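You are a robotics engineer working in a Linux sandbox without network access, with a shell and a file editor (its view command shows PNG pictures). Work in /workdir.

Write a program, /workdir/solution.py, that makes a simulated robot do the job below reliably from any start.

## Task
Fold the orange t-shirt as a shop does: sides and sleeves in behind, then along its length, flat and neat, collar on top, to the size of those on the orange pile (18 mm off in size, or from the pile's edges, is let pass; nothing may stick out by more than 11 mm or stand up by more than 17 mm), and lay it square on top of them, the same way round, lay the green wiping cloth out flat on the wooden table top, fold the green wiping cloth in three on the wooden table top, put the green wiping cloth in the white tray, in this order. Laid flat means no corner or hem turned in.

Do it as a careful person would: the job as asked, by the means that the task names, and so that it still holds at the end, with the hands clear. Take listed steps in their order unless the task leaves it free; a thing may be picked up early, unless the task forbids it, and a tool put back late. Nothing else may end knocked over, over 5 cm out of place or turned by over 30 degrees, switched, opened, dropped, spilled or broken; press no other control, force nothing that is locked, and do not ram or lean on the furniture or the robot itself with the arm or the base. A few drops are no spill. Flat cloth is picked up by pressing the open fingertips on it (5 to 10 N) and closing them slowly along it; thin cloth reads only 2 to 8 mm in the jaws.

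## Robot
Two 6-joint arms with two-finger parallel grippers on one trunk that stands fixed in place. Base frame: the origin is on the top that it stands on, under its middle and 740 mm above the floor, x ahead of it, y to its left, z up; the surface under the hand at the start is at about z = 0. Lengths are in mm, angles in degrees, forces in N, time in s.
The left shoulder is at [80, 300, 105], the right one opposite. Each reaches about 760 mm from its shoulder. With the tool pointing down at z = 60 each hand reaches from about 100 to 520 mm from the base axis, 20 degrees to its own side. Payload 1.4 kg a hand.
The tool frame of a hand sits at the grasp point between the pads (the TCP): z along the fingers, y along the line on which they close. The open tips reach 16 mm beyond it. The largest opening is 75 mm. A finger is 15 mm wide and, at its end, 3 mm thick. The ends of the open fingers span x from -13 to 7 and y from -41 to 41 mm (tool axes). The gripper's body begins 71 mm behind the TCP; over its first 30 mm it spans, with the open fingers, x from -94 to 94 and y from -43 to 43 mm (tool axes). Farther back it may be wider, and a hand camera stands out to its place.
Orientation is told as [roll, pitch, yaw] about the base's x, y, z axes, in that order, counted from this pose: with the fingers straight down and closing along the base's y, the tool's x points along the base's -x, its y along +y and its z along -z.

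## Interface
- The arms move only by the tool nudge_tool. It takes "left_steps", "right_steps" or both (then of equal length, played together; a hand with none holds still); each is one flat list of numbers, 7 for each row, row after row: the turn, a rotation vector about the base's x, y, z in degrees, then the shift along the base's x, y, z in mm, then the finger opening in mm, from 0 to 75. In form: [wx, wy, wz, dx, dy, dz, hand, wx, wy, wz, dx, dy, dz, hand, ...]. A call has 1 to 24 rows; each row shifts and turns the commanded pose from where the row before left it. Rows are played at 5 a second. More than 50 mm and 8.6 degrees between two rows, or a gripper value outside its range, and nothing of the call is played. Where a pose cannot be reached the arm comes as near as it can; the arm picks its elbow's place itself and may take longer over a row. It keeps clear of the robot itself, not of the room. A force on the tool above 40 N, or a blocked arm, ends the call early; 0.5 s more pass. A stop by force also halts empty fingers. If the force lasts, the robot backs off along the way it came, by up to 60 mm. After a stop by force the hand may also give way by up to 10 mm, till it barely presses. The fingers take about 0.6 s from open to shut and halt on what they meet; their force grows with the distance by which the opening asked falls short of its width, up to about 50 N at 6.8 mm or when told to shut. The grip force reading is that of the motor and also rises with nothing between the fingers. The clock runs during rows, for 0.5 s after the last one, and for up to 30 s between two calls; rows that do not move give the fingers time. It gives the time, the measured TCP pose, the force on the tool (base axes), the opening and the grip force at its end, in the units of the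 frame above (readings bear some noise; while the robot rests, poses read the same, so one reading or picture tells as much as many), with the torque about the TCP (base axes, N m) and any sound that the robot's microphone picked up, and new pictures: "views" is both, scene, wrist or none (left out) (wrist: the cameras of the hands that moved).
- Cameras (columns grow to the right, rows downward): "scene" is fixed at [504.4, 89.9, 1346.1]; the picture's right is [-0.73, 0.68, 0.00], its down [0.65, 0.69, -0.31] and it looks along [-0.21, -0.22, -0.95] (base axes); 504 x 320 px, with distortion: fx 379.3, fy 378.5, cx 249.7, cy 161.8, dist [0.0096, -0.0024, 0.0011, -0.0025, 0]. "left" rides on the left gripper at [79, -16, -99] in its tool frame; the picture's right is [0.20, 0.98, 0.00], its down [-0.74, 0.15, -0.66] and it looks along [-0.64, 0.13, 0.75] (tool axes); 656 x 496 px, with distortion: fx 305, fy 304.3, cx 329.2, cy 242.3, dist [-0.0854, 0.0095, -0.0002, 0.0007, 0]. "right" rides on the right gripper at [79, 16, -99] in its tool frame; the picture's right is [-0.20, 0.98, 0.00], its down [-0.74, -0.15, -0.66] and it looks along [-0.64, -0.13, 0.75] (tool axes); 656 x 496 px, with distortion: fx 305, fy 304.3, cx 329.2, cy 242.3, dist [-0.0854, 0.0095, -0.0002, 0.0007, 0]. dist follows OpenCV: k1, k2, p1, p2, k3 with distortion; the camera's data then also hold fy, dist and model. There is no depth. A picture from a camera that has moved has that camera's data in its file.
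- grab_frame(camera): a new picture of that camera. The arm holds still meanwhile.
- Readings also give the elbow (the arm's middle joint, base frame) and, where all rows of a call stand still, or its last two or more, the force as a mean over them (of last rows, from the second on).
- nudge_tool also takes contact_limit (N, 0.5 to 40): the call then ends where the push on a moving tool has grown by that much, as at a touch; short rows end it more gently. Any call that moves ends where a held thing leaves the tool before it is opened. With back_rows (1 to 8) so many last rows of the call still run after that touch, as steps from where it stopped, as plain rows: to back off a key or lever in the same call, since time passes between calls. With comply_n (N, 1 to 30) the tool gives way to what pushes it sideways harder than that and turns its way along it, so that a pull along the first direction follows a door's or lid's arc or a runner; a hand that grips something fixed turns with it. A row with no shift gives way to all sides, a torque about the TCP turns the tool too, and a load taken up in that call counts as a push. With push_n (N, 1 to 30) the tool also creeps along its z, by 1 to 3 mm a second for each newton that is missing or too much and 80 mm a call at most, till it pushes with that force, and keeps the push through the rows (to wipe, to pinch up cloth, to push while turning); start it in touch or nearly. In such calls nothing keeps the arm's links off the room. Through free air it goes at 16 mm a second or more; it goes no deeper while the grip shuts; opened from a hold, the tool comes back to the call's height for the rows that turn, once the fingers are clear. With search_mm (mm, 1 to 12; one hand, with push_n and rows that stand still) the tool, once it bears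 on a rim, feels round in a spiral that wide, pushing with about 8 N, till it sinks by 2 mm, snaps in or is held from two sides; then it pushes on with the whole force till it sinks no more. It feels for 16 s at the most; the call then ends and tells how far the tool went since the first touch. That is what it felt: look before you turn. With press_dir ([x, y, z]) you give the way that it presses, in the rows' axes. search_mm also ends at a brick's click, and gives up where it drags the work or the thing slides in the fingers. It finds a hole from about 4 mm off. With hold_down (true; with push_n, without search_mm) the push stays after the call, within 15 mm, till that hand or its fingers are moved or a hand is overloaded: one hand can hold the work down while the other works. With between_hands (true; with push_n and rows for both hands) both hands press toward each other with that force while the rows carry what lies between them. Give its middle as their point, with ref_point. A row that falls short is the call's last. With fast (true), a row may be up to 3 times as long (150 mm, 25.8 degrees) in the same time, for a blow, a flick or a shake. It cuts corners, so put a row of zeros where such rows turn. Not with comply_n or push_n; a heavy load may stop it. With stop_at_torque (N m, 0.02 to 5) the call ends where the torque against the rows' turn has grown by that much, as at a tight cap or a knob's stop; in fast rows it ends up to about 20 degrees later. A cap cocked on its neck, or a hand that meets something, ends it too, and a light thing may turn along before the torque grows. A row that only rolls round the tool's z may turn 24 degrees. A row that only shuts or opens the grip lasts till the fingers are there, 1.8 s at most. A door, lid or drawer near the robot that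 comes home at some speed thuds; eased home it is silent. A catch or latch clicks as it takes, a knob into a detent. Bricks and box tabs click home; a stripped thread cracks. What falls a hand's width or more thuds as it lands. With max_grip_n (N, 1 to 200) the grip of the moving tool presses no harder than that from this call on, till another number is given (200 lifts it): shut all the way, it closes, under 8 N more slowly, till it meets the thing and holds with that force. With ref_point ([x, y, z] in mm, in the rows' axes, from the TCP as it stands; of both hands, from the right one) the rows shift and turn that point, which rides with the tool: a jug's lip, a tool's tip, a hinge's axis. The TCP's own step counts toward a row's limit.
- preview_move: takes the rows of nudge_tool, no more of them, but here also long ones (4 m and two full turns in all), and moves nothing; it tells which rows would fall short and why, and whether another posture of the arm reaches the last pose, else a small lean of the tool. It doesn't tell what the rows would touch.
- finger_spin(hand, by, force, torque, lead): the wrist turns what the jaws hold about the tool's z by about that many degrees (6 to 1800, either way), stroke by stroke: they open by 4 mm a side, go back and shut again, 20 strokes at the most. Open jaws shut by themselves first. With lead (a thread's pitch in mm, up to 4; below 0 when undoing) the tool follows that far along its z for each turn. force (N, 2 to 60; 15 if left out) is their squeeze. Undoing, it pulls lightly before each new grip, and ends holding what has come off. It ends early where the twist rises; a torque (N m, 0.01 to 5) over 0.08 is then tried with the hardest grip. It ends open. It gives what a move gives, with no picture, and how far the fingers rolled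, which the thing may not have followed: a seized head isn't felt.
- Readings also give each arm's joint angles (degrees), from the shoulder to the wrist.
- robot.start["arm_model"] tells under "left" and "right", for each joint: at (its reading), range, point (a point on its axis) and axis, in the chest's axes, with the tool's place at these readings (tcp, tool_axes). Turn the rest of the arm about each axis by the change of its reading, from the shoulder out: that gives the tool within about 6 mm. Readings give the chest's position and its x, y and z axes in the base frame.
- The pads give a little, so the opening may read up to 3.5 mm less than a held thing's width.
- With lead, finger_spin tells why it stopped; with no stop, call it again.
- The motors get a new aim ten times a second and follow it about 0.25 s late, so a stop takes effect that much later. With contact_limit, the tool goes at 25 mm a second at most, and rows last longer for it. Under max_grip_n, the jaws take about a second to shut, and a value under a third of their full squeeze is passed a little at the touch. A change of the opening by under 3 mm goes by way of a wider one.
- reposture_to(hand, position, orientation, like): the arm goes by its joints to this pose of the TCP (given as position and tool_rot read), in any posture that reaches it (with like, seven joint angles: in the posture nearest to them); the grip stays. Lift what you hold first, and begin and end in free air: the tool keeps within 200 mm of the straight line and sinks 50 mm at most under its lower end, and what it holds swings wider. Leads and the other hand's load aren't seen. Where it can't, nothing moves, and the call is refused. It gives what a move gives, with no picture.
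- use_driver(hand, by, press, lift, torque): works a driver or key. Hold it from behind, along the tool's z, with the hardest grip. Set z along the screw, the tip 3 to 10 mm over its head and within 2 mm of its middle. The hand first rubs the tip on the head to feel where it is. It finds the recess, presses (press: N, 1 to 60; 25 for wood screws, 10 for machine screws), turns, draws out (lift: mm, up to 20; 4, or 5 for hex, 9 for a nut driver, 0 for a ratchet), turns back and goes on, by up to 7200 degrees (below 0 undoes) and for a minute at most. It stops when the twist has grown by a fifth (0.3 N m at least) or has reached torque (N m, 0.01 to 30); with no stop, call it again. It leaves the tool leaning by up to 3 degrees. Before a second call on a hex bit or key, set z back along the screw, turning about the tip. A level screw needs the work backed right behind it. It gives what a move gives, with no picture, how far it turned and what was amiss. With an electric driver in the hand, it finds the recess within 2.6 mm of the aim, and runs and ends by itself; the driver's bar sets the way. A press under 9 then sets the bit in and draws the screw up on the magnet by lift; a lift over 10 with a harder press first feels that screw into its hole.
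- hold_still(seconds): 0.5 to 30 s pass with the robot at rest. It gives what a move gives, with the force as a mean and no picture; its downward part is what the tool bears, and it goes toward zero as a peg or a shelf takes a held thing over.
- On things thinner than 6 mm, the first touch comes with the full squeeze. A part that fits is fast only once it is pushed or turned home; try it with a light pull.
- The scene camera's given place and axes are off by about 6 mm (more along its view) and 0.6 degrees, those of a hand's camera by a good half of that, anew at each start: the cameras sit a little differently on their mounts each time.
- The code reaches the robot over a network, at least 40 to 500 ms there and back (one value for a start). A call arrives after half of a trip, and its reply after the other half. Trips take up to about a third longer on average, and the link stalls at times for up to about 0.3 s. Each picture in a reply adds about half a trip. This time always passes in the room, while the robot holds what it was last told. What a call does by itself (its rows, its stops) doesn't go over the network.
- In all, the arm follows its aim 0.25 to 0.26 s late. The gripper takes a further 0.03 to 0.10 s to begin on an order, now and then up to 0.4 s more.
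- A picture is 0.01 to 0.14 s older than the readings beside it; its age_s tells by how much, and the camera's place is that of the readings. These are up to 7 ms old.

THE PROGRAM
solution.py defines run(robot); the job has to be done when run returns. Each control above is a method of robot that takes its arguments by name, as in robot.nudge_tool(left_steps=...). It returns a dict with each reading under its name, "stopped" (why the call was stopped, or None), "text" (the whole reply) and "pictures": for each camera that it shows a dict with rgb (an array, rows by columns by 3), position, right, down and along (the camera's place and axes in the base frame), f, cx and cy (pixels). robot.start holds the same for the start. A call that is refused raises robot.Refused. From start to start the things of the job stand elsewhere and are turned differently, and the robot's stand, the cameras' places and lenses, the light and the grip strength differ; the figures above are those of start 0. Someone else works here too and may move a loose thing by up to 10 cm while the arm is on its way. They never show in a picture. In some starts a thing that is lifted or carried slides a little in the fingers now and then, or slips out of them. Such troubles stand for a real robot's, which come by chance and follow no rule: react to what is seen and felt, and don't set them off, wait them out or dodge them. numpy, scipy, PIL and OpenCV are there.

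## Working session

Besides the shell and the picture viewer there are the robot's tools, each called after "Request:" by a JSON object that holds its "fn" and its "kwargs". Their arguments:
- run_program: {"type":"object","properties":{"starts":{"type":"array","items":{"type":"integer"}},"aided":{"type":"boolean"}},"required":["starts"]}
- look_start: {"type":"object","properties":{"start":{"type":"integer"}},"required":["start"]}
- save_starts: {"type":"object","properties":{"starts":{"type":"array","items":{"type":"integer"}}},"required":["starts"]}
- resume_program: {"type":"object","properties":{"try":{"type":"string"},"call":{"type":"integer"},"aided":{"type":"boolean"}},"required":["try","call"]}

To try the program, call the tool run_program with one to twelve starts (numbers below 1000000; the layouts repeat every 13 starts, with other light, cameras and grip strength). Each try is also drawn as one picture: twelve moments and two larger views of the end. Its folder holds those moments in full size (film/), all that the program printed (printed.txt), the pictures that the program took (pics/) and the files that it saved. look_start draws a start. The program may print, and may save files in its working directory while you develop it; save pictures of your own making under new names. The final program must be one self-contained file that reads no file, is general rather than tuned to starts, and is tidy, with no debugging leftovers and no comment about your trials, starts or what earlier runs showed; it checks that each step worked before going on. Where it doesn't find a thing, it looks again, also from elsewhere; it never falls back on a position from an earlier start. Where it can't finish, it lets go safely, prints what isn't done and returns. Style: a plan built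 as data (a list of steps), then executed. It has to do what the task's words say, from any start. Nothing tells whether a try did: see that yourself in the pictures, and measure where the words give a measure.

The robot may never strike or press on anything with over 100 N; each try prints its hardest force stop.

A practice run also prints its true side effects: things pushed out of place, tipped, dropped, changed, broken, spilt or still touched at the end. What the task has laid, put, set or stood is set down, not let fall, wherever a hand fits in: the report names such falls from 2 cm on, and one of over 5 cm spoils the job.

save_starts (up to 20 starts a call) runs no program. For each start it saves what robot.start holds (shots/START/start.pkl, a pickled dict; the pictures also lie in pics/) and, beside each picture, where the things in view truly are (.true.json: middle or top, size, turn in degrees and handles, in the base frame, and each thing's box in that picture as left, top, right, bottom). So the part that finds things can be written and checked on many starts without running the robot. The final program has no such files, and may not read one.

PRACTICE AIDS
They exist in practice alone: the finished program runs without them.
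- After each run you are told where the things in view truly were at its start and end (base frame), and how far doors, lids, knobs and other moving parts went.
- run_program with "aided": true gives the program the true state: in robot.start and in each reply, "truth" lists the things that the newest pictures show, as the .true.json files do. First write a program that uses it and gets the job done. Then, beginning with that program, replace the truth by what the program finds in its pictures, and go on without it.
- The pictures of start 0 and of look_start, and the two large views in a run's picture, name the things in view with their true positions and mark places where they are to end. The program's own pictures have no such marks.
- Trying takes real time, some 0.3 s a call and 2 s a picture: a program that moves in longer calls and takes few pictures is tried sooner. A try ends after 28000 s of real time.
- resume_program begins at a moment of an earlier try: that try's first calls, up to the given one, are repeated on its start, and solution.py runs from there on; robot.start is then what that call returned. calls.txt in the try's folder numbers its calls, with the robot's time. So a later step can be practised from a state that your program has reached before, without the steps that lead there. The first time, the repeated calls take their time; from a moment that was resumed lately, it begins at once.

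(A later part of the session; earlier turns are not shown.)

View /workdir/v/a.png

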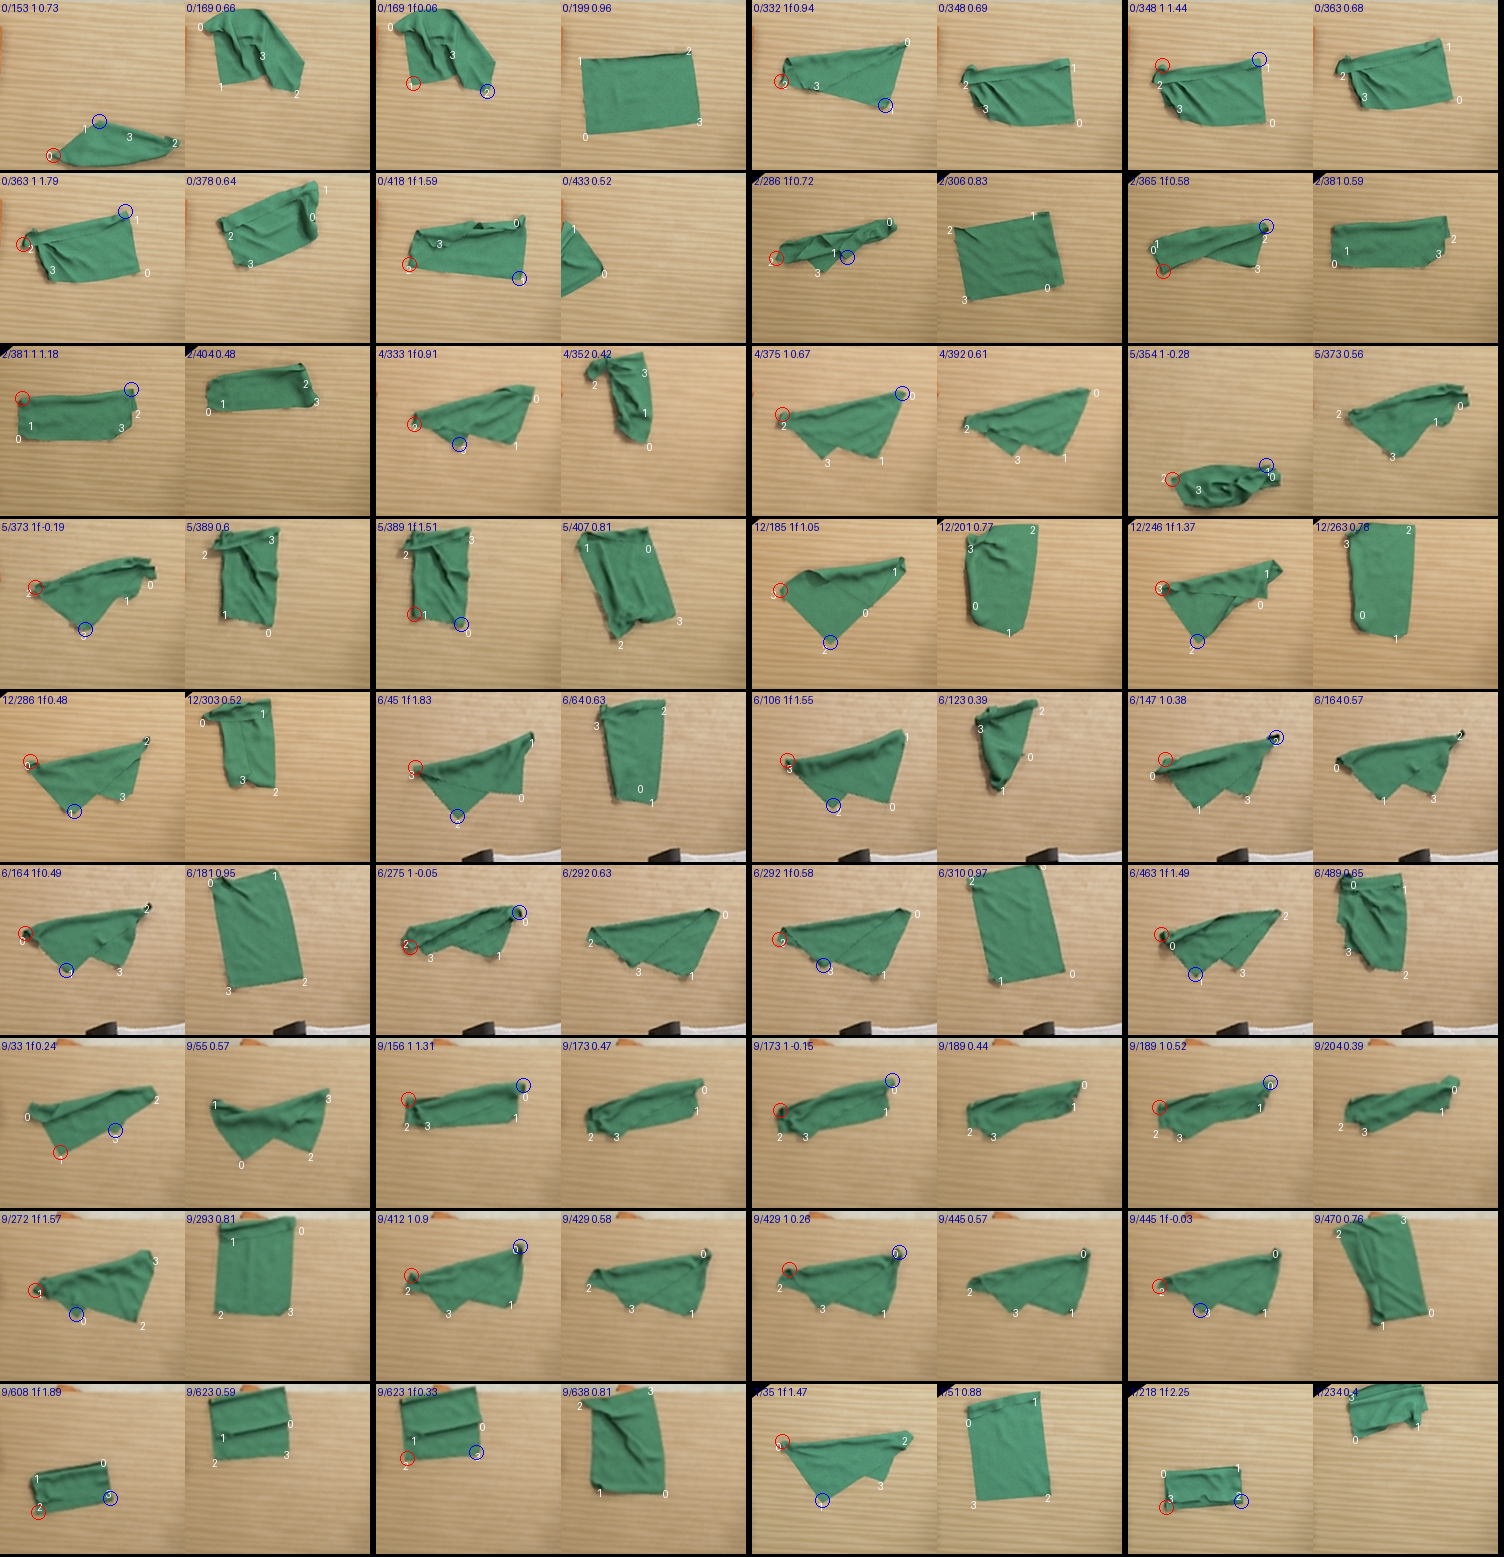

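```bash
cd /workdir; cat src/g_green.py
```

```text
# --------------------------------------------------------- the green cloth

CLOTH_LONG, CLOTH_SHORT = 378.0, 247.0
CLOTH_AREA = CLOTH_LONG * CLOTH_SHORT
MAT = Frame((446.0, -244.0), 12.0)
MAT_NEAR = -187.0
TRAY_OUTLINE = ((90, 155), (-90, 155))
TRAY_RIM = 25.0
THIN = Touch(outside=10, thickness=2, scoop=8, force=7, lead=1.5, least=1.4)
THIRDS = Touch(outside=12, thickness=6, scoop=16, force=7, lead=1.5, least=2.0)
G.update(margin=30.0, drop=12.0, opening=24.0, slide=25.0, roll=35.0, pitch=38.0, speed=260.0, drag=55.0, fold_drop=18.0, over=8.0, fold_spin=True)


class Tip:
    """A convex point of an outline; `square` says from 0 to 1 how much it looks like one of the cloth's own corners."""

    def __init__(self, xy, normal, angle=90.0, square=1.0):
        self.xy, self.normal, self.angle, self.square = xy, normal, angle, square


def tips_of(patch):
    ring = ndimage.gaussian_filter1d(patch.outline, 1.2, axis=0, mode="wrap")
    run = np.r_[0, np.cumsum(np.linalg.norm(np.diff(ring, axis=0), axis=1))]

    def at(offset):
        return np.column_stack([np.interp(run + offset, run, ring[:, k], period=run[-1] + 2) for k in (0, 1)])

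    def angle(a, b):
        return np.degrees(np.arccos(np.clip((a * b).sum(1) / np.linalg.norm(a, axis=1) / np.linalg.norm(b, axis=1), -1, 1)))

    near, wide = angle(at(22) - ring, at(-22) - ring), angle(at(50) - at(10), at(-50) - at(-10))
    sharp = np.where(patch.distance((at(22) + at(-22)) / 2) < 0, near, 180)
    middle = (at(40) + at(-40)) / 2
    tips = []
    for k in np.nonzero((sharp < 145) & (sharp == ndimage.minimum_filter1d(sharp, 25, mode="wrap")))[0]:
        square = math.exp(-(max(wide[k] - 92, 0) / 20) ** 2 - (max(85 - wide[k], 0) / 50) ** 2 - (max(near[k] - 106, 0) / 10) ** 2)
        tips.append(Tip(ring[k], heading_of(ring[k] - middle[k]), near[k], square))
    return tips


def green_in(picture):
    found = picture.patches("green", CLOTH_Z, 4000)
    return found[0] if found else None


def find_green(rig, job):
    """Looks at the green cloth with the right arm swung away from it."""
    def parking():
        return PARKED_AHEAD if job.green_at is None or job.green_at[1] < -470 else PARKED

    for _ in range(2):
        used = parking()
        cloth = seek(rig, green_in, "the green cloth", used)
        job.green_at = cloth.centre
        if parking() is used:
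            break
    return cloth


def tip_grips(rig, side, cloth, tip, layers=1, line=None):
    """The pinches on a tip that the arm can make, as (cost, grip, the arm's skeleton), cheapest first.

    `line` is the heading from the right hand to the left one; pinches that close across it are preferred.
    """
    arm, found = rig.arms[side], []
    radial, touch = arm.outward(tip.xy), THIN._replace(thickness=THIN.thickness + 1.5 * (layers - 1))
    if side == "left" and np.linalg.norm(tip.xy - rig.arms["right"].base[:2]) < 150:
        return found
    for heading in radial + np.arange(-110.0, 111, 10):
        skew = wrap(heading + 90 - tip.normal, 180)
        grip = TipGrip(cloth, tip.xy, tip.normal, tip.normal + skew, heading, touch, G["margin"])
        if grip.edge is None:
            break
        jaws = rig.offsets.to_arm(side, grip.jaws)
        if np.linalg.norm(jaws - arm.base[:2]) < 140 + 50 * max(math.cos(math.radians(heading - radial)), 0):
            continue
        (lean, _), room = pinching_tilt(rig, side, grip)
        if room > 5:
            cost = 0.6 * abs(skew) if line is None else 0.3 * abs(skew) + 0.6 * min(abs(wrap(heading - line - 180)), 110)
            cost += 0.7 * lean + 0.6 * max(abs(skew) - 50, 0) + 0.05 * abs(heading - radial)
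            found.append((cost, grip, rig.skeleton(side, Pose(at_height(jaws, 20), tool_axes(heading, lean)))))
    return sorted(found, key=lambda choice: choice[0])


def pair_grips(choices):
    """The cheapest of both hands' choices that keep the arms apart; None if there are none."""
    for left, right in sorted(((a, b) for a in choices["left"] for b in choices["right"]), key=lambda pair: pair[0][0] + pair[1][0]):
        if spatial.distance.cdist(left[2], right[2]).min() > 121:
            return {"left": left[1], "right": right[1]}
    return None


class Edge:
    """The line between two tips of the cloth; its worth is about the log odds that it is one of the cloth's own edges."""

    def __init__(self, cloth, left, right, widest):
        self.cloth, self.tips = cloth, {"left": left, "right": right}
        self.line, span = heading_of(left.xy - right.xy), np.linalg.norm(left.xy - right.xy)
        ahead = Frame(right.xy, self.line - 90).local(cloth.outline)[:, 0]
        self.leads = ahead.max() < -ahead.min()
        overhang, hollow = min(ahead.max(), -ahead.min()), cloth.distance(np.linspace(left.xy, right.xy, 9)[2:-1]).max()
        slant, spread = wrap(self.line - 90 - MAT.heading), cloth.area / CLOTH_AREA
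        self.trails = not self.leads and abs(span - CLOTH_SHORT + 12) < 30 and spread > 0.7 and overhang < 45
        self.neat = self.trails and (min(left.square, right.square) > 0.5 or abs(slant) < 35 and spread > 0.75)
        self.worth = 3.1 - overhang / 75 - max(hollow, 0) / 18 - span / 270 - 2.9 * (span > widest - 1 and spread < 0.75)
        self.worth += self.neat - abs(slant) / 200 + sum(0.3 * tip.square - max(tip.angle - 100, 0) / 25 for tip in (left, right))
        if not (-108 < slant < 68 and 150 < span < 410):
            self.worth = -math.inf

    def grips(self, rig):
        """A pinch at each end, by hand; None if the arms cannot make them."""
        return pair_grips({side: tip_grips(rig, side, self.cloth, tip, 1 + (tip.square < 0.3), self.line) for side, tip in self.tips.items()})


def best_edge(rig, cloth):
    """The most promising edge and the grips on its ends; None if no edge is promising."""
    tips = tips_of(cloth)
    pairs = [(a, b) for a in tips for b in tips if a is not b]
    widest = max((np.linalg.norm(a.xy - b.xy) for a, b in pairs), default=0)
    for edge in sorted((Edge(cloth, a, b, widest) for a, b in pairs), key=lambda edge: -edge.worth)[:5]:
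        grips = edge.grips(rig) if edge.worth > -0.4 else None
        log("pair", [(t.xy.round().tolist(), round(t.square, 2)) for t in edge.tips.values()], round(edge.worth, 2), "neat", edge.neat, "leads", edge.leads, bool(grips)) if edge.worth > -1 else None  #dev
        if grips:
            return edge, grips
    return None


class Pair:
    """Both hands, holding the ends of an edge that they turn square to `heading`, if one is given.

    They lean forward, and inward by the angle `inward` from that; with `across` they turn till they close across the edge.
    """

    def __init__(self, rig, grips, inward, across, heading=None):
        starts = {side: rig.aim[side].tip[:2] for side in SIDES}
        line = starts["left"] - starts["right"]
        self.rig, self.inward, self.heading = rig, inward, heading_of(line) - 90 if heading is None else heading
        self.centre, self.width = (starts["left"] + starts["right"]) / 2, np.linalg.norm(line)
        self.slant, self.turns = wrap(heading_of(line) - 90 - self.heading), {}
        for side, grip in grips.items():
            radial, relative = rig.arms[side].outward(starts[side]), wrap(grip.heading - self.heading - self.slant)
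            self.turns[side] = radial + wrap(grip.heading - radial), (90 * np.sign(relative - 8) - relative) * across - self.slant
        log("lay", "slant", round(self.slant), "width", round(self.width), {s: np.round(t) for s, t in self.turns.items()})  #dev

    def poses(self, centre, z, width, pitch, share=1.0):
        frame, goals = Frame(centre, self.heading + self.slant * (1 - share)), {}
        for side, sign in HANDED.items():
            xy, arm, (heading, spin) = frame.place(0, sign * width / 2), self.rig.arms[side], self.turns[side]
            heading = np.clip(heading + spin * share, arm.outward(xy) - 102, arm.outward(xy) + 102)
            room = max(np.linalg.norm(xy - arm.base[:2]) - 130, 0) / 3.5
            if side == "left" and self.inward < 30:
                room = max(xy[0] - 190, 35) / 2.5
            goals[side] = self.rig.tilted(side, xy, z, pitched(tool_axes(heading), frame.heading - self.inward * sign, min(pitch, room)), 0)
        return goals

    def follow(self, rows, speed):
        carry(self.rig, {side: [row[side] for row in rows] for side in SIDES}, speed=speed)


def lay_by_two(rig, grips, way, flips):
    """Lifts the cloth between both hands, draws it taut, and lays it out along the mat: away from the robot or, with way -1, toward it."""
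    pair = Pair(rig, grips, 20 if way > 0 else 35, flips or way < 0, MAT.heading)
    width, pitch = np.clip(pair.width - 12, min(pair.width + 6, 175), 385), G["pitch"] if way > 0 else G["roll"]
    log("way", way, "flips", flips)  #dev

    def course(width):
        """How far the cloth hangs down from hands that far apart, and where they begin and end to lay it."""
        wide = np.clip((width - 250) / 40, 0, 1)
        depth = CLOTH_LONG + (CLOTH_SHORT - CLOTH_LONG) * wide - 22
        ends = (MAT_NEAR - 38 - 20 * wide, depth - 140 - 30 * wide) if way > 0 else (MAT_NEAR + 22 + depth + G["drag"], MAT_NEAR + 22)
        return depth, *(rig.offsets.to_arm("right", MAT.place(u, 110 + 25 * wide - width / 2)) for u in ends)

    depth, first, last = course(width)
    pair.follow([pair.poses(pair.centre + (first - pair.centre) * ease(t), 25 + depth * min(1, 1.4 * t) ** 0.8, width, pitch * t, ease(t))
                 for t in np.linspace(0, 1, 9)[1:]], 320)
    for _ in range(10):
        width += 16
        pair.follow([pair.poses(course(width)[1], depth + 25, width, pitch)], 150)
        reached = np.linalg.norm(rig.read("left").tip - rig.read("right").tip)
        log("taut", round(width), round(reached))  #dev
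        if width - reached > 19 or reached > 370:
            break
    width = min(width, reached + 8)
    depth, first, last = course(width)
    heights = np.interp(np.linspace(0, 1, 11), (0, 0.3, 1), (depth + 20, depth - 45, G["drop"] + rig.contact("left", last)))
    pair.follow([pair.poses(first + (last - first) * t, z, width, pitch) for t, z in zip(np.linspace(0, 1, 11), heights)], G["speed"])
    snap(rig, "laid") if SEE else None; [wrist(rig, s, "glaid") for s in SIDES if SEE and way < 0]  #dev
    let_go(rig, {side: MAT.heading + sign * (50 if way > 0 else 150) for side, sign in HANDED.items()}, G["opening"], G["slide"])


def trail(rig, grip):
    """The right hand hangs the cloth from its grip and trails it over the table. Gives the cloth, its tail end and their length."""
    length = math.hypot(CLOTH_LONG, CLOTH_SHORT)
    first, last = np.array([325.0, 20.0]), np.array([285.0, -560.0])
    carry(rig, {"right": [rig.pose("right", grip.pose.tip[:2], 120, grip.heading, 0)]}, speed=300)
    stop = rig.travel({"right": rig.pose("right", (grip.pose.tip[:2] + [420, -220]) / 2, length - 60, None, 0)})
    stop = stop or rig.travel({"right": rig.pose("right", first, length, None, 0)})
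    check(stop is None, stop)
    carry(rig, {"right": [rig.pose("right", first + (last - first) * t, 16 + (length - 16) * (1 - t) ** 1.1, None, 0)
                          for t in np.linspace(0, 1, 9)[1:]]}, speed=320)
    grip.heading = rig.arms["right"].outward(last)
    grip.normal = grip.heading - 90
    kite = green_in(rig.look("scene"))
    check(kite is not None, "the trailed cloth is not in sight")
    head = rig.read("right").tip[:2] + rig.offsets.at("right", last)[0]
    end = kite.outline[np.argmax(np.linalg.norm(kite.outline - head, axis=1))]
    behind = kite.points[np.linalg.norm(kite.points - end, axis=1) < 55].mean(axis=0)
    log("tail", end, round(np.linalg.norm(end - head)))  #dev
    return kite, Tip(end, heading_of(end - behind)), np.linalg.norm(end - head)


def take_heap(rig, cloth):
    """The right hand takes the sharpest tip of a heap, or else its middle."""
    choices = [(tip, *options[0]) for tip in tips_of(cloth) if tip.xy[1] > -700
               for options in [tip_grips(rig, "right", cloth, tip, 3)] if options]
    if choices:
        grip = min(choices, key=lambda c: c[0].angle - 0.25 * np.linalg.norm(c[0].xy - cloth.centre) + 0.1 * c[1])[2]
        close_on(rig, cloth, {"right": grip}, False)
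        if rig.read("right").opening > THIN.least:
            return grip
        let_go(rig, {"right": grip.normal}, 22, 8)
    middle = cloth.points[np.argmin(cloth.distance(cloth.points))]
    heading = rig.arms["right"].outward(middle)
    grip = TipGrip(cloth, middle, heading + 90, heading + 90, heading, THIN, 60)
    pinch(rig, cloth, {"right": grip}, False)
    return grip


def open_up(rig, cloth):
    """Lays a heap out from two opposite corners, so that it shows its other two.

    The tail of the trailed cloth is a corner; trailed from there, its tail is the opposite corner.
    """
    grip = take_heap(rig, cloth)
    for enough in (385, 360, 330, 0):
        kite, tail, length = trail(rig, grip)
        side = "left" if length > enough and tip_grips(rig, "left", kite, tail, 2) else "right"
        options = tip_grips(rig, side, kite, tail, 2)
        check(options, "the green cloth's tail is out of reach")
        if side == "right":
            let_go(rig, {"right": -90})
            grip = options[0][1]
        pinch(rig, kite, {side: options[0][1]}, False)
        if side == "left":
            return lay_by_two(rig, {"left": options[0][1], "right": grip}, 1, False)
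    raise Setback("the left hand cannot reach the green cloth's tail")


def lay_flat(rig, job):
    """Hangs the cloth from the ends of an edge and draws it out on the mat.

    Laid away from the robot, its near corners come out whole; laid toward the robot from these, all of them do.
    """
    cloth = find_green(rig, job)
    log("green", cloth.centre, round(cloth.area / CLOTH_AREA, 2), [(t.xy.round().tolist(), round(t.angle), round(t.square, 2)) for t in tips_of(cloth)])  #dev
    found = best_edge(rig, cloth) if cloth.area > 0.33 * CLOTH_AREA and job.failed_lays % 3 < 2 else None
    job.green_at, job.failed_lays, way = MAT.origin, job.failed_lays + 1, 1
    if found:
        edge, grips = found
        way = -1 if edge.neat and job.lays[-1:] != [-1] else 1
        pinch(rig, cloth, grips, False)
        lay_by_two(rig, grips, way, not edge.leads)
    else:
        open_up(rig, cloth)
    job.failed_lays, job.lays = 0, job.lays + [way]


def lies_as_oblong(rig, job, share, slack):
    """The cloth's frame if it lies along the mat with whole corners, its full width and a share of its length; else None."""
    cloth = find_green(rig, job)
    frame, length, width = box_frame(cloth, MAT.heading)
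    gaps = cloth.distance([frame.place(u * length / 2, v * width / 2) for u in (-1, 1) for v in (-1, 1)])
    log("oblong", round(share, 2), slack, MAT.local(frame.origin), round(frame.heading), round(length), round(width), round(cloth.area / length / width, 3), gaps)  #dev
    worst = max(abs(length - CLOTH_LONG * share), abs(width - CLOTH_SHORT), gaps.max(), 250 * (1 - cloth.area / length / width))
    return frame if worst < slack else None


def lies_spread(rig, job, slack=24):
    """Whether the cloth lies open on the mat, where both hands can fold it."""
    frame = lies_as_oblong(rig, job, 1, slack)
    return (frame is not None and abs(frame.heading - MAT.heading) < 6 + slack
            and np.all(np.abs(MAT.local(frame.origin) - [-10, 15]) < np.array([24, 40]) + slack))


def lies_flat(rig, job):
    return lies_spread(rig, job, min(12 + 2 * job.lays.count(-1), 20))


def lies_folded(rig, job):
    return lies_as_oblong(rig, job, 1 / 3, 30) is not None


def folded_in_reach(rig, job):
    frame = lies_as_oblong(rig, job, 1 / 3, 30)
    if frame is None:
        return False
    left, right = (np.linalg.norm(frame.place(-30, 100 * sign) - rig.arms[side].base[:2]) for side, sign in HANDED.items())
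    return left < 525 and right > 200


def fold_in_three(rig, job):
    """Both hands lift the near edge and drape the cloth on its far third, out and back."""
    cloth = find_green(rig, job)
    frame, length, width = box_frame(cloth, MAT.heading)
    corners = (Tip(frame.place(-length / 2, sign * width / 2), frame.heading + 135 * sign) for sign in HANDED.values())
    grips = Edge(cloth, *corners, math.inf).grips(rig)
    check(grips, "the green cloth's near corners are out of reach")
    pinch(rig, cloth, grips, False)
    pair, third = Pair(rig, grips, 35, G["fold_spin"]), (length - 10) / 3
    held = np.mean([frame.local(grip.jaws)[0] for grip in grips.values()]) + length / 2
    fold, floor = length - third, rig.contact("left", frame.origin)
    log("held at", round(held))  #dev

    def poses(u, z):
        share = min((u - held) / (0.8 * fold - held), 1)
        return pair.poses(pair.centre + (u - held) * frame.axes[0], floor + z, pair.width + 10 * min(3 * share, 1), G["roll"] * share, ease(share))

    way_out = [(u, 12 + u - held) for u in np.linspace(held + 8, fold - 20, 6)] + [(fold + 25, fold - held - 18)]
    pair.follow([poses(u, z) for u, z in way_out + [(length + G["over"], third - held + 8)] * 2], 170)
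    snap(rig, "out"); [wrist(rig, s, "fout") for s in SIDES]  #dev
    end = fold + held, G["fold_drop"]
    pair.follow([poses(u, z) for u, z in ((length - 25, third - held - 8), (end[0] + 22, end[1] + 14), end)], 130)
    settle(rig, poses(*end), frame.heading)
    [wrist(rig, s, "flaid") for s in SIDES]  #dev
    let_go(rig, {side: frame.heading + 150 * sign for side, sign in HANDED.items()}, G["opening"], G["slide"])
    [wrist(rig, s, "ffreed") for s in SIDES]  #dev


def draw_near(rig, job):
    """Presses on the folded cloth's near edge and tows it toward the robot."""
    frame, length, _ = box_frame(find_green(rig, job), MAT.heading)
    start, end = frame.place(26 - length / 2, 0), MAT.place(-125, 50)
    slide(rig, "right", [(start + (end - start) * t, frame.heading) for t in np.linspace(0, 1, 7)], 150)


def find_tray(rig):
    tray, xy = Block("white", TRAY_OUTLINE, 0.0, TRAY_RIM), TABLE.points()
    within = (xy[..., 0] > 90) & (xy[..., 1] < 440) & (np.linalg.norm(xy - rig.arms["left"].base[:2], axis=2) < 600)

    def tray_in(picture):
        white = picture.mapped(picture.score["white"] > 0, 20)
        if tray.search(white & within, picture.mapped(picture.wood, 20) & ~white, np.arange(-44, 45, 4)) < 0.35:
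            return None
        align(tray, [Sighting(picture, "white")])
        return tray

    return seek(rig, tray_in, "the tray")


def into_tray(rig, job):
    """Both hands lift the folded cloth by its near corners and draw it out in the tray."""
    job.tray, cloth = find_tray(rig), find_green(rig, job)
    frame, length, _ = box_frame(cloth, MAT.heading)
    berth = Berth(job.tray, 4.0, TRAY_RIM + 4, (0, -8))
    berth.survey(rig, 60, (93, -117))
    grips = {side: CornerGrip(cloth, frame, -length / 2, side, 35, 26, THIRDS) for side in SIDES}
    pinch(rig, cloth, grips, False)
    hand_over(rig, grips, frame, length, berth, 10, 14, {"left": tool_axes(0, -20), "right": tool_axes(0)})
    let_go(rig, {side: job.tray.frame.heading + 90 * sign for side, sign in HANDED.items()}, 22, 8)
    inspect_tray(rig, job)  #dev


def is_in_tray(rig, job):
    """Whether the green cloth lies wholly inside the tray's rim, about as large as when it was folded."""
    if job.tray is None:
        return False
    cloth = seek(rig, green_in, "the green cloth", PARKED_RIGHT)
    beyond = (np.abs(job.tray.frame.local(cloth.outline)) - [job.tray.length / 2, job.tray.width / 2]).max()
    log("beyond the tray", round(beyond), round(3 * cloth.area / CLOTH_AREA, 2))  #dev
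    return beyond < 8 and cloth.area < 0.45 * CLOTH_AREA
```

```bash
cd /workdir; cat src/e_hand.py
```

```text
# ---------------------------------------------------------------- handling

HOVER = 42.0
HELD = 0.6
HANDED = {"left": 1, "right": -1}
FREE_TABLE = np.array([380.0, -230.0])
G = {}  #dev


class Setback(Exception):
    """A step did not work out; it may be tried again."""


def check(condition, otherwise):
    if not condition:
        raise Setback(otherwise)


def ease(t):
    return (1 - math.cos(math.pi * t)) / 2


def seek(rig, finder, what, parking=PARKED):
    """What `finder` makes of the first view in which it finds the thing."""
    for picture in rig.views(parking):
        found = finder(picture)
        if found is not None:
            return found
        log("not found", what)  #dev
    raise Setback(what + " is not in sight")


def edge_near(points, xy, normal):
    """The point next to xy on the edge that faces `normal`; None if the points show no edge there."""
    frame = Frame(xy, normal)
    local = frame.local(points)
    near = local[(np.abs(local[:, 1]) < 14) & (np.abs(local[:, 0]) < 30), 0]
    return frame.place(np.median(near), 0) if len(near) >= 5 else None


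class Touch(NamedTuple):
    """How to pinch a kind of cloth.

    The outer finger starts `outside` the edge. The hand rolls, by up to `scoop` degrees, so that the inner finger is `thickness`
    above the outer one. It presses down with `force`, and inward with `lead` against the outer finger's friction. A good hold
    reads `least` or more.
    """

    outside: float
    thickness: float
    scoop: float
    force: float = 6.0
    lead: float = 0.0
    least: float = HELD


class Grip:
    """A pinch: the inner finger rests `bite` inside an edge point, and the outer one comes to it against `normal`."""

    def __init__(self, edge, normal, bite, heading, touch):
        self.edge, self.normal, self.bite, self.heading, self.touch = np.array(edge), normal, bite, heading, touch
        self.planned, self.view, self.within = self.edge, np.zeros(2), 260.0
        self.pose = self.shift = None

    @property
    def span(self):
        return min(self.bite + self.touch.outside, 74)

    @property
    def jaws(self):
        """Where the jaws meet, on the map."""
        return self.edge - self.bite * along(self.normal)

    def deepen(self):
        self.bite += 4

    def locate(self, sighting, patch):
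        """The edge point as a close look shows it, if it does."""
        return edge_near(sighting.cast(patch.level)[0], self.edge, self.normal)


class SideGrip(Grip):
    """A grip on the edge of an oblong that lies on that hand's side; the hand is turned by `skew` from the oblong's heading."""

    def __init__(self, patch, frame, u, side, bite, touch, skew=0.0):
        sign = HANDED[side]
        self.outward = frame.heading + 90 * sign
        super().__init__(frame.place(u, sign * side_of(patch, frame, u, sign)), self.outward + skew, bite, frame.heading + skew, touch)

    def locate(self, sighting, patch):
        return edge_near(sighting.cast(patch.level)[0], self.edge, self.outward)


class CornerGrip(SideGrip):
    """A side grip that lies `back` from the oblong's near end, which is at u; the hand looks at it from nearer that end."""

    def __init__(self, patch, frame, u, side, back, bite, touch, skew=0.0):
        super().__init__(patch, frame, u + max(back, 45), side, bite, touch, skew)
        self.ahead, self.back = frame.axes[0], back
        self.planned = self.edge = self.edge - max(45 - back, 0) * self.ahead
        self.view, self.within = -max(back - 25, 0) * self.ahead, 160.0

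    def locate(self, sighting, patch):
        points = sighting.cast(patch.level)[0]
        edge = edge_near(points, self.edge + 12 * self.ahead, self.outward)
        if edge is None:
            return None
        end = edge_near(points, edge - 24 * along(self.outward) - (self.back + 12) * self.ahead, heading_of(-self.ahead))
        return edge + (-12 if end is None else (end - edge) @ self.ahead + self.back) * self.ahead


class TipGrip(Grip):
    """A grip on a tip that points toward `pointing`: the inner finger rests as near it as leaves `margin` of cloth all round."""

    def __init__(self, patch, xy, pointing, normal, heading, touch, margin):
        super().__init__(xy, normal, 0.0, heading, touch)
        self.tip, self.pointing, self.margin = xy, pointing, margin
        self.edge = self.place_on(patch)

    def deepen(self):
        self.margin += 3

    def place_on(self, patch):
        near = patch.points[np.linalg.norm(patch.points - self.tip + 20 * along(self.pointing), axis=1) < 55]
        if len(near) < 30:
            return None
        depth = -patch.distance(near)
        near = near[depth >= min(self.margin, depth.max() - 1)]
        reach = near @ along(self.pointing) - 0.3 * np.abs((near - self.tip) @ along(self.pointing + 90))
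        spot, steps = near[reach > reach.max() - 1.5].mean(axis=0), np.arange(12.0, 61)
        self.bite = steps[np.argmax((patch.distance(spot + np.outer(steps, along(self.normal))) > 0) | (steps == 60))]
        return spot + self.bite * along(self.normal)

    def locate(self, sighting, patch):
        seen = sighting.close_up(patch, self.tip)
        return seen and self.place_on(seen)


def sight(rig, side, colour):
    hand = rig.read(side)
    return Sighting(rig.look(side), colour, hand, *rig.offsets.at(side, hand.tip), 0.6 * rig.contact(side, hand.tip), rig.droop(hand))


def learn(rig, side, sighting):
    """Keeps what a sighting tells of the map, unless it fits badly or is so far off that the thing must have moved."""
    expected, doubt = rig.offsets.at(side, sighting.pivot)
    log("reg", side, sighting.pivot, "pred", expected, round(doubt), sighting.error, round(sighting.fit, 2))  #dev
    if sighting.fit > 0.6 and np.linalg.norm(sighting.shift - expected) < 3 * doubt:
        rig.offsets.add(side, sighting.pivot[:2] + sighting.shift, sighting.shift)


def carry(rig, paths, **options):
    """Moves hands that hold cloth, and makes sure that they still do."""
    stop = rig.move(paths, **options)
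    show(rig, "carry", paths)  #dev
    check(stop is None, stop)
    check(all(rig.read(side).opening > HELD for side in paths), "the cloth slipped from the fingers")


def settle(rig, goals, ahead):
    """Corrects the hands for what their readings lag behind the goals, along the direction `ahead`."""
    way = at_height(along(ahead), 0)
    for _ in range(2):
        lag = {side: np.clip((rig.read(side).tip - goal.tip) @ way, -15, 15) for side, goal in goals.items()}
        if max(map(abs, lag.values())) > 2.5:
            rig.move({side: [rig.aim[side].shifted(-lag[side] * way)] for side in goals}, speed=80)
            show(rig, "settled", goals)  #dev


def pinching_tilt(rig, side, grip):
    """The least lean and roll with which a hand reaches a grip, and their margin. For thin cloth it does not roll."""
    arm, xy = rig.arms[side], rig.offsets.to_arm(side, grip.jaws)
    rolls = range(0, 46, 5) if grip.touch.scoop >= 10 else [0]
    best, most = None, -math.inf
    for lean, roll in sorted(((lean, roll) for lean in range(0, 52, 3) for roll in rolls), key=lambda tilt: math.hypot(*tilt)):
        tool, shut = (rolled(grip, lean, angle) for angle in (roll, max(roll, grip.touch.scoop)))
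        room = min(min(margin, 119 - abs(q[5])) for q, margin in (arm.solve(at_height(xy, HOVER + 8), tool), arm.solve(at_height(xy, 5), shut)))
        if room > most:
            room = min(room, rig.headroom(side, Pose(at_height(xy, 0), shut)) - 3)
        if room > most:
            best, most = (lean, roll), room
        if most > 5:
            break
    return best, most


def rolled(grip, lean, roll):
    """The hand's axes for a grip, rolled so that the inner finger rises."""
    return tool_axes(grip.heading, lean, -np.sign(along(grip.heading + 90) @ along(grip.normal)) * roll)


def pinch(rig, patch, grips, sure=True):
    """Takes hold of a cloth with one hand or both; a hand that catches too little tries again, deeper and rolled otherwise."""
    for thicker in (-1.5, 3, -1.5, None):
        close_on(rig, patch, grips, sure)
        grips = {side: grip for side, grip in grips.items() if rig.read(side).opening < (grip.touch.least if thicker else HELD)}
        if not grips:
            return
        log("MISS", list(grips))  #dev
        let_go(rig, {side: grip.normal for side, grip in grips.items()}, 22, 8)
        for grip in grips.values():
            grip.deepen()
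            grip.touch = grip.touch._replace(thickness=grip.touch.thickness + (thicker or 0))
    raise Setback("the fingers shut on nothing")


def close_on(rig, patch, grips, sure):
    """Looks at each grip's place from close by, presses and shuts the fingers there, and leaves that pose in the grip."""
    for side, grip in grips.items():
        grip.shift = rig.offsets.at(side, grip.jaws)[0]
    tilts = {side: pinching_tilt(rig, side, grip)[0] for side, grip in grips.items()}

    def pose(side, share=0.0, height=0.0):
        grip, (lean, least) = grips[side], tilts[side]
        opening = grip.span * (1 - share)
        roll = min(math.degrees(math.asin(np.clip(grip.touch.thickness / max(opening, 1), 0, 1))), grip.touch.scoop)
        tool = rolled(grip, lean, max(roll, least))
        xy = grip.jaws - grip.shift + opening / 2 * np.linalg.norm(tool[:2, 1]) * along(grip.normal)
        return Pose(at_height(xy, rig.contact(side, xy) + height + abs(tool[2, 1]) * opening / 2), tool, opening)

    def pressed(side, share, effort=1.0):
        grip = grips[side]
        lead = -grip.touch.lead * min(4 * share, 1) * along(grip.normal)
        return rig.pressing(side, pose(side, share).shifted(-lag[side]), effort * grip.touch.force, lead)

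    stop = rig.travel({side: pose(side, 0, HOVER).shifted(at_height(grip.view, 0)) for side, grip in grips.items()})
    show(rig, "above", grips)  #dev
    check(stop is None, stop)
    for side, grip in grips.items():
        sighting = sight(rig, side, patch.colour)
        align(patch, [sighting], grip.within)
        if sure:
            learn(rig, side, sighting)
        edge = grip.locate(sighting, patch)
        log("edge", side, type(grip).__name__, grip.edge, edge, "bite", grip.bite, "head", round(grip.heading), "tilt", tilts[side], "normal", round(grip.normal), "fit", round(sighting.fit, 2), sighting.error)  #dev
        check(edge is not None or sighting.fit > 0.6, "the cloth is not where it was seen")
        grip.edge, grip.shift = grip.edge if edge is None else edge, sighting.shift
    rig.move({side: [pose(side, 0, 28), pose(side, 0, 14)] for side in grips})
    lag = {side: np.clip(rig.read(side).tip - rig.aim[side].tip, -12, 12) * [1, 1, 0] for side in grips}
    shares = {side: np.linspace(0, 1, math.ceil(grip.span / 5) + 1)[1:] for side, grip in grips.items()}
    for _ in range(2):
        stop = rig.move({side: [pressed(side, 0, effort) for effort in (0, 0.15, 0.45, 0.8)] for side in grips})
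        show(rig, "press", grips); [wrist(rig, s, "press") for s in grips if SEE]  #dev
        stop = stop or rig.move({side: [pressed(side, share) for share in shares[side]] for side in grips}, speed=400)
        show(rig, "shut", grips); [wrist(rig, s, "shut") for s in grips if SEE]  #dev
        if stop is None:
            break
        rig.move({side: [pose(side, 0, 14).shifted(-lag[side])] for side in grips})
    for side, grip in grips.items():
        grip.pose = pose(side, 1)
    rig.move({side: [grip.pose.shifted(8 * UP)] for side, grip in grips.items()})
    show(rig, "held", grips)  #dev


def let_go(rig, ways, opening=22.0, slide=30.0):
    """Opens each hand, its lower finger staying put, and draws it away: first level toward the heading given, then up."""
    def path(side):
        start, way = rig.aim[side], at_height(along(ways[side]), 0)
        rise = abs(start.tool[2, 1]) * opening / 2
        return [start.shifted(way + rise * UP, opening), start.shifted(slide * way + (rise + 2) * UP, opening),
                start.shifted((slide + 6) * way + 55 * UP, opening)]

    if rig.move({side: path(side) for side in ways}, grip_speed=60, speed=120):
        rig.move({side: path(side) for side in ways}, grip_speed=60, speed=120)
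    show(rig, "free", ways)  #dev


def put_down(rig):
    """Lowers whatever the hands hold to the free part of the table, lets go, and raises the hands."""
    shut = [side for side in SIDES if rig.aim[side].opening < 5]
    holding = [side for side in shut if rig.read(side).opening > HELD]
    if holding:
        middle = np.mean([rig.aim[side].tip for side in shut], axis=0)
        way = FREE_TABLE - middle[:2] if middle[1] > -60 else np.zeros(2)
        if way.any():
            for shift in (0 * way, way):
                rig.move({side: [rig.tilted(side, rig.aim[side].tip[:2] + shift, 340, rig.aim[side].tool)] for side in shut})
        rig.move({side: [rig.tilted(side, rig.aim[side].tip[:2], 20, rig.aim[side].tool)] for side in holding})
        let_go(rig, {side: 90 * HANDED[side] for side in holding})
    low = [side for side in SIDES if rig.aim[side].tip[2] < 120]
    if low:
        rig.move({side: [rig.tilted(side, rig.aim[side].tip[:2], 125, rig.aim[side].tool, 22)] for side in low})


def slide(rig, side, stations, speed):
    """Presses shut fingertips on a cloth and draws it over the table, through stations of a map point and a heading."""
    spots = [(rig.offsets.to_arm(side, xy), heading) for xy, heading in stations]
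    poses = [rig.tilted(side, xy, rig.contact(side, xy), tool_axes(heading), 0) for xy, heading in spots]
    stop = rig.travel({side: poses[0].shifted(55 * UP)})
    stop = stop or rig.move({side: [poses[0]] + [rig.pressing(side, pose, 5.0) for pose in poses] + [poses[-1].shifted(55 * UP)]}, speed=speed)
    show(rig, "slid", [side])  #dev
    check(stop is None, stop)


def held_tool(side, heading, spin=0.0, tilt=0.0):
    """A hand on a side edge, turned about the upright by `spin` and leaning outward by `tilt`."""
    return turn(at_height(along(heading), 0), -HANDED[side] * tilt) @ tool_axes(heading + spin)


def pitched(tool, heading, degrees):
    """The axes with the fingertips swung toward a heading."""
    return turn(at_height(along(heading + 90), 0), -degrees) @ tool


class Berth:
    """Where a folded cloth is to lie: on a block at the height `top`, `aside` from its middle. The grippers keep above `rim`."""

    def __init__(self, block, top, rim, aside):
        self.block, self.top, self.rim, self.aside, self.shifts = block, top, rim, aside, {}

    def pose(self, rig, side, u, v, z, tool):
        """A pose whose place and axes are given in the block's frame."""
        xy, tool = self.block.frame.place(u + self.aside[0], v + self.aside[1]), turn(UP, self.block.frame.heading) @ tool
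        shift = rig.offsets.at(side, xy)[0] + self.shifts.get(side, 0)
        return rig.tilted(side, xy - shift, self.top + z + rig.contact(side, xy), tool, 0)

    def survey(self, rig, u, vs):
        """Each hand looks at a corner of the block from just above it."""
        high, low = ({side: self.pose(rig, side, u, v, z, tool_axes(0)).shifted(0, 60) for side, v in zip(SIDES, vs)}
                     for z in (90, self.rim - self.top + 18))
        stop = rig.travel(high) or rig.move({side: [pose] for side, pose in low.items()})
        show(rig, "survey")  #dev
        check(stop is None, stop)
        sightings = {side: sight(rig, side, self.block.colour) for side in SIDES}
        rig.move({side: [pose] for side, pose in high.items()}, speed=400)
        shifts = {}
        for side, sighting in sightings.items():
            align(self.block, [sighting], 160, np.full(3, 1e-3))
            if sighting.fit > 0.5:
                shifts[side] = sighting.shift - rig.offsets.at(side, sighting.pivot)[0]
            log("block", side, self.block.pose, "gp", rig.offsets.at(side, sighting.pivot)[0], sighting.error, round(sighting.fit, 2), [(t["centre"], t["yaw"]) for t in rig.reply.get("truth", []) if t["name"].startswith(("folded", "white"))])  #dev
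        check(shifts, "the place for the cloth is not where it was seen")
        mean = np.mean(list(shifts.values()), axis=0)
        self.shifts = {side: (shifts.get(side, mean) + mean) / 2 for side in SIDES}


def hand_over(rig, grips, frame, length, berth, drag, drop, tools, tension=6.0):
    """Lifts a folded cloth by its near end till it hangs, sets its far end on the berth and draws it out from there.

    `tools` are the axes that the hands take on the way, in the cloth's frame.
    """
    local = {side: frame.local(grip.jaws + grip.planned - grip.edge) + [0, tension * HANDED[side]] for side, grip in grips.items()}
    hang = length / 2 - np.mean([at[0] for at in local.values()])
    log("jaws", local, "hang", round(hang))  #dev

    def lifted(side, share, z):
        start = grips[side].pose
        xy = start.tip[:2] + [0.6 * hang * share ** 2, tension * HANDED[side]] @ frame.axes
        return rig.tilted(side, xy, z, start.toward(Pose(start.tip, turn(UP, frame.heading) @ tools[side], 0), share).tool, 0)

    def laid(side, ahead, z):
        return berth.pose(rig, side, local[side][0] + ahead, local[side][1], z, tools[side])

    def reached(pose):
        return rig.arms["right"].solve(pose.tip, pose.tool)[1] > 4

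    carry(rig, {side: [lifted(side, share, 15 + share * hang) for share in (0.12, 0.3, 0.5, 0.75, 1)]
                + [lifted(side, 1, berth.rim + hang + 25)] for side in grips}, speed=170)
    snap(rig, "hang"); [wrist(rig, s, "hang") for s in grips if SEE]  #dev
    rig.obstacles[berth.block] = berth.rim
    while drag > -20 and not reached(laid("right", hang + drag, hang + 10)):
        drag -= 4
    log("drag", drag)  #dev
    carry(rig, {side: [laid(side, hang + drag - 8, hang + berth.rim - berth.top + 20), laid(side, hang + drag, hang + 10)]
                for side in grips}, speed=170)
    snap(rig, "over", z=berth.top) if SEE else None  #dev
    path = [*np.linspace((hang + min(drag - 18, -4), hang - 14), (40, drop + 20), 7), (14, drop + 5), (0, drop)]
    carry(rig, {side: [laid(side, ahead, z) for ahead, z in path] for side in grips}, speed=130)
    settle(rig, {side: laid(side, 0, drop) for side in grips}, berth.block.frame.heading)
    snap(rig, "laid", z=berth.top); [wrist(rig, s, "laid") for s in grips if SEE]  #dev


def pat(rig, side, poses, force):
    """Presses the fingertips down at each of the poses in turn."""
    stop = rig.travel({side: poses[0].shifted(50 * UP)})
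    path = []
    for pose in poses:
        path += [pose.shifted(36 * UP), pose.shifted(10 * UP)] + [rig.pressing(side, pose, force * share) for share in (0.2, 0.6, 1, 1)]
        path += [pose, pose.shifted(36 * UP)]
    stop = stop or rig.move({side: path + [poses[-1].shifted(60 * UP)]}, speed=300)
    show(rig, "patted", [side])  #dev
    check(stop is None, stop)
```

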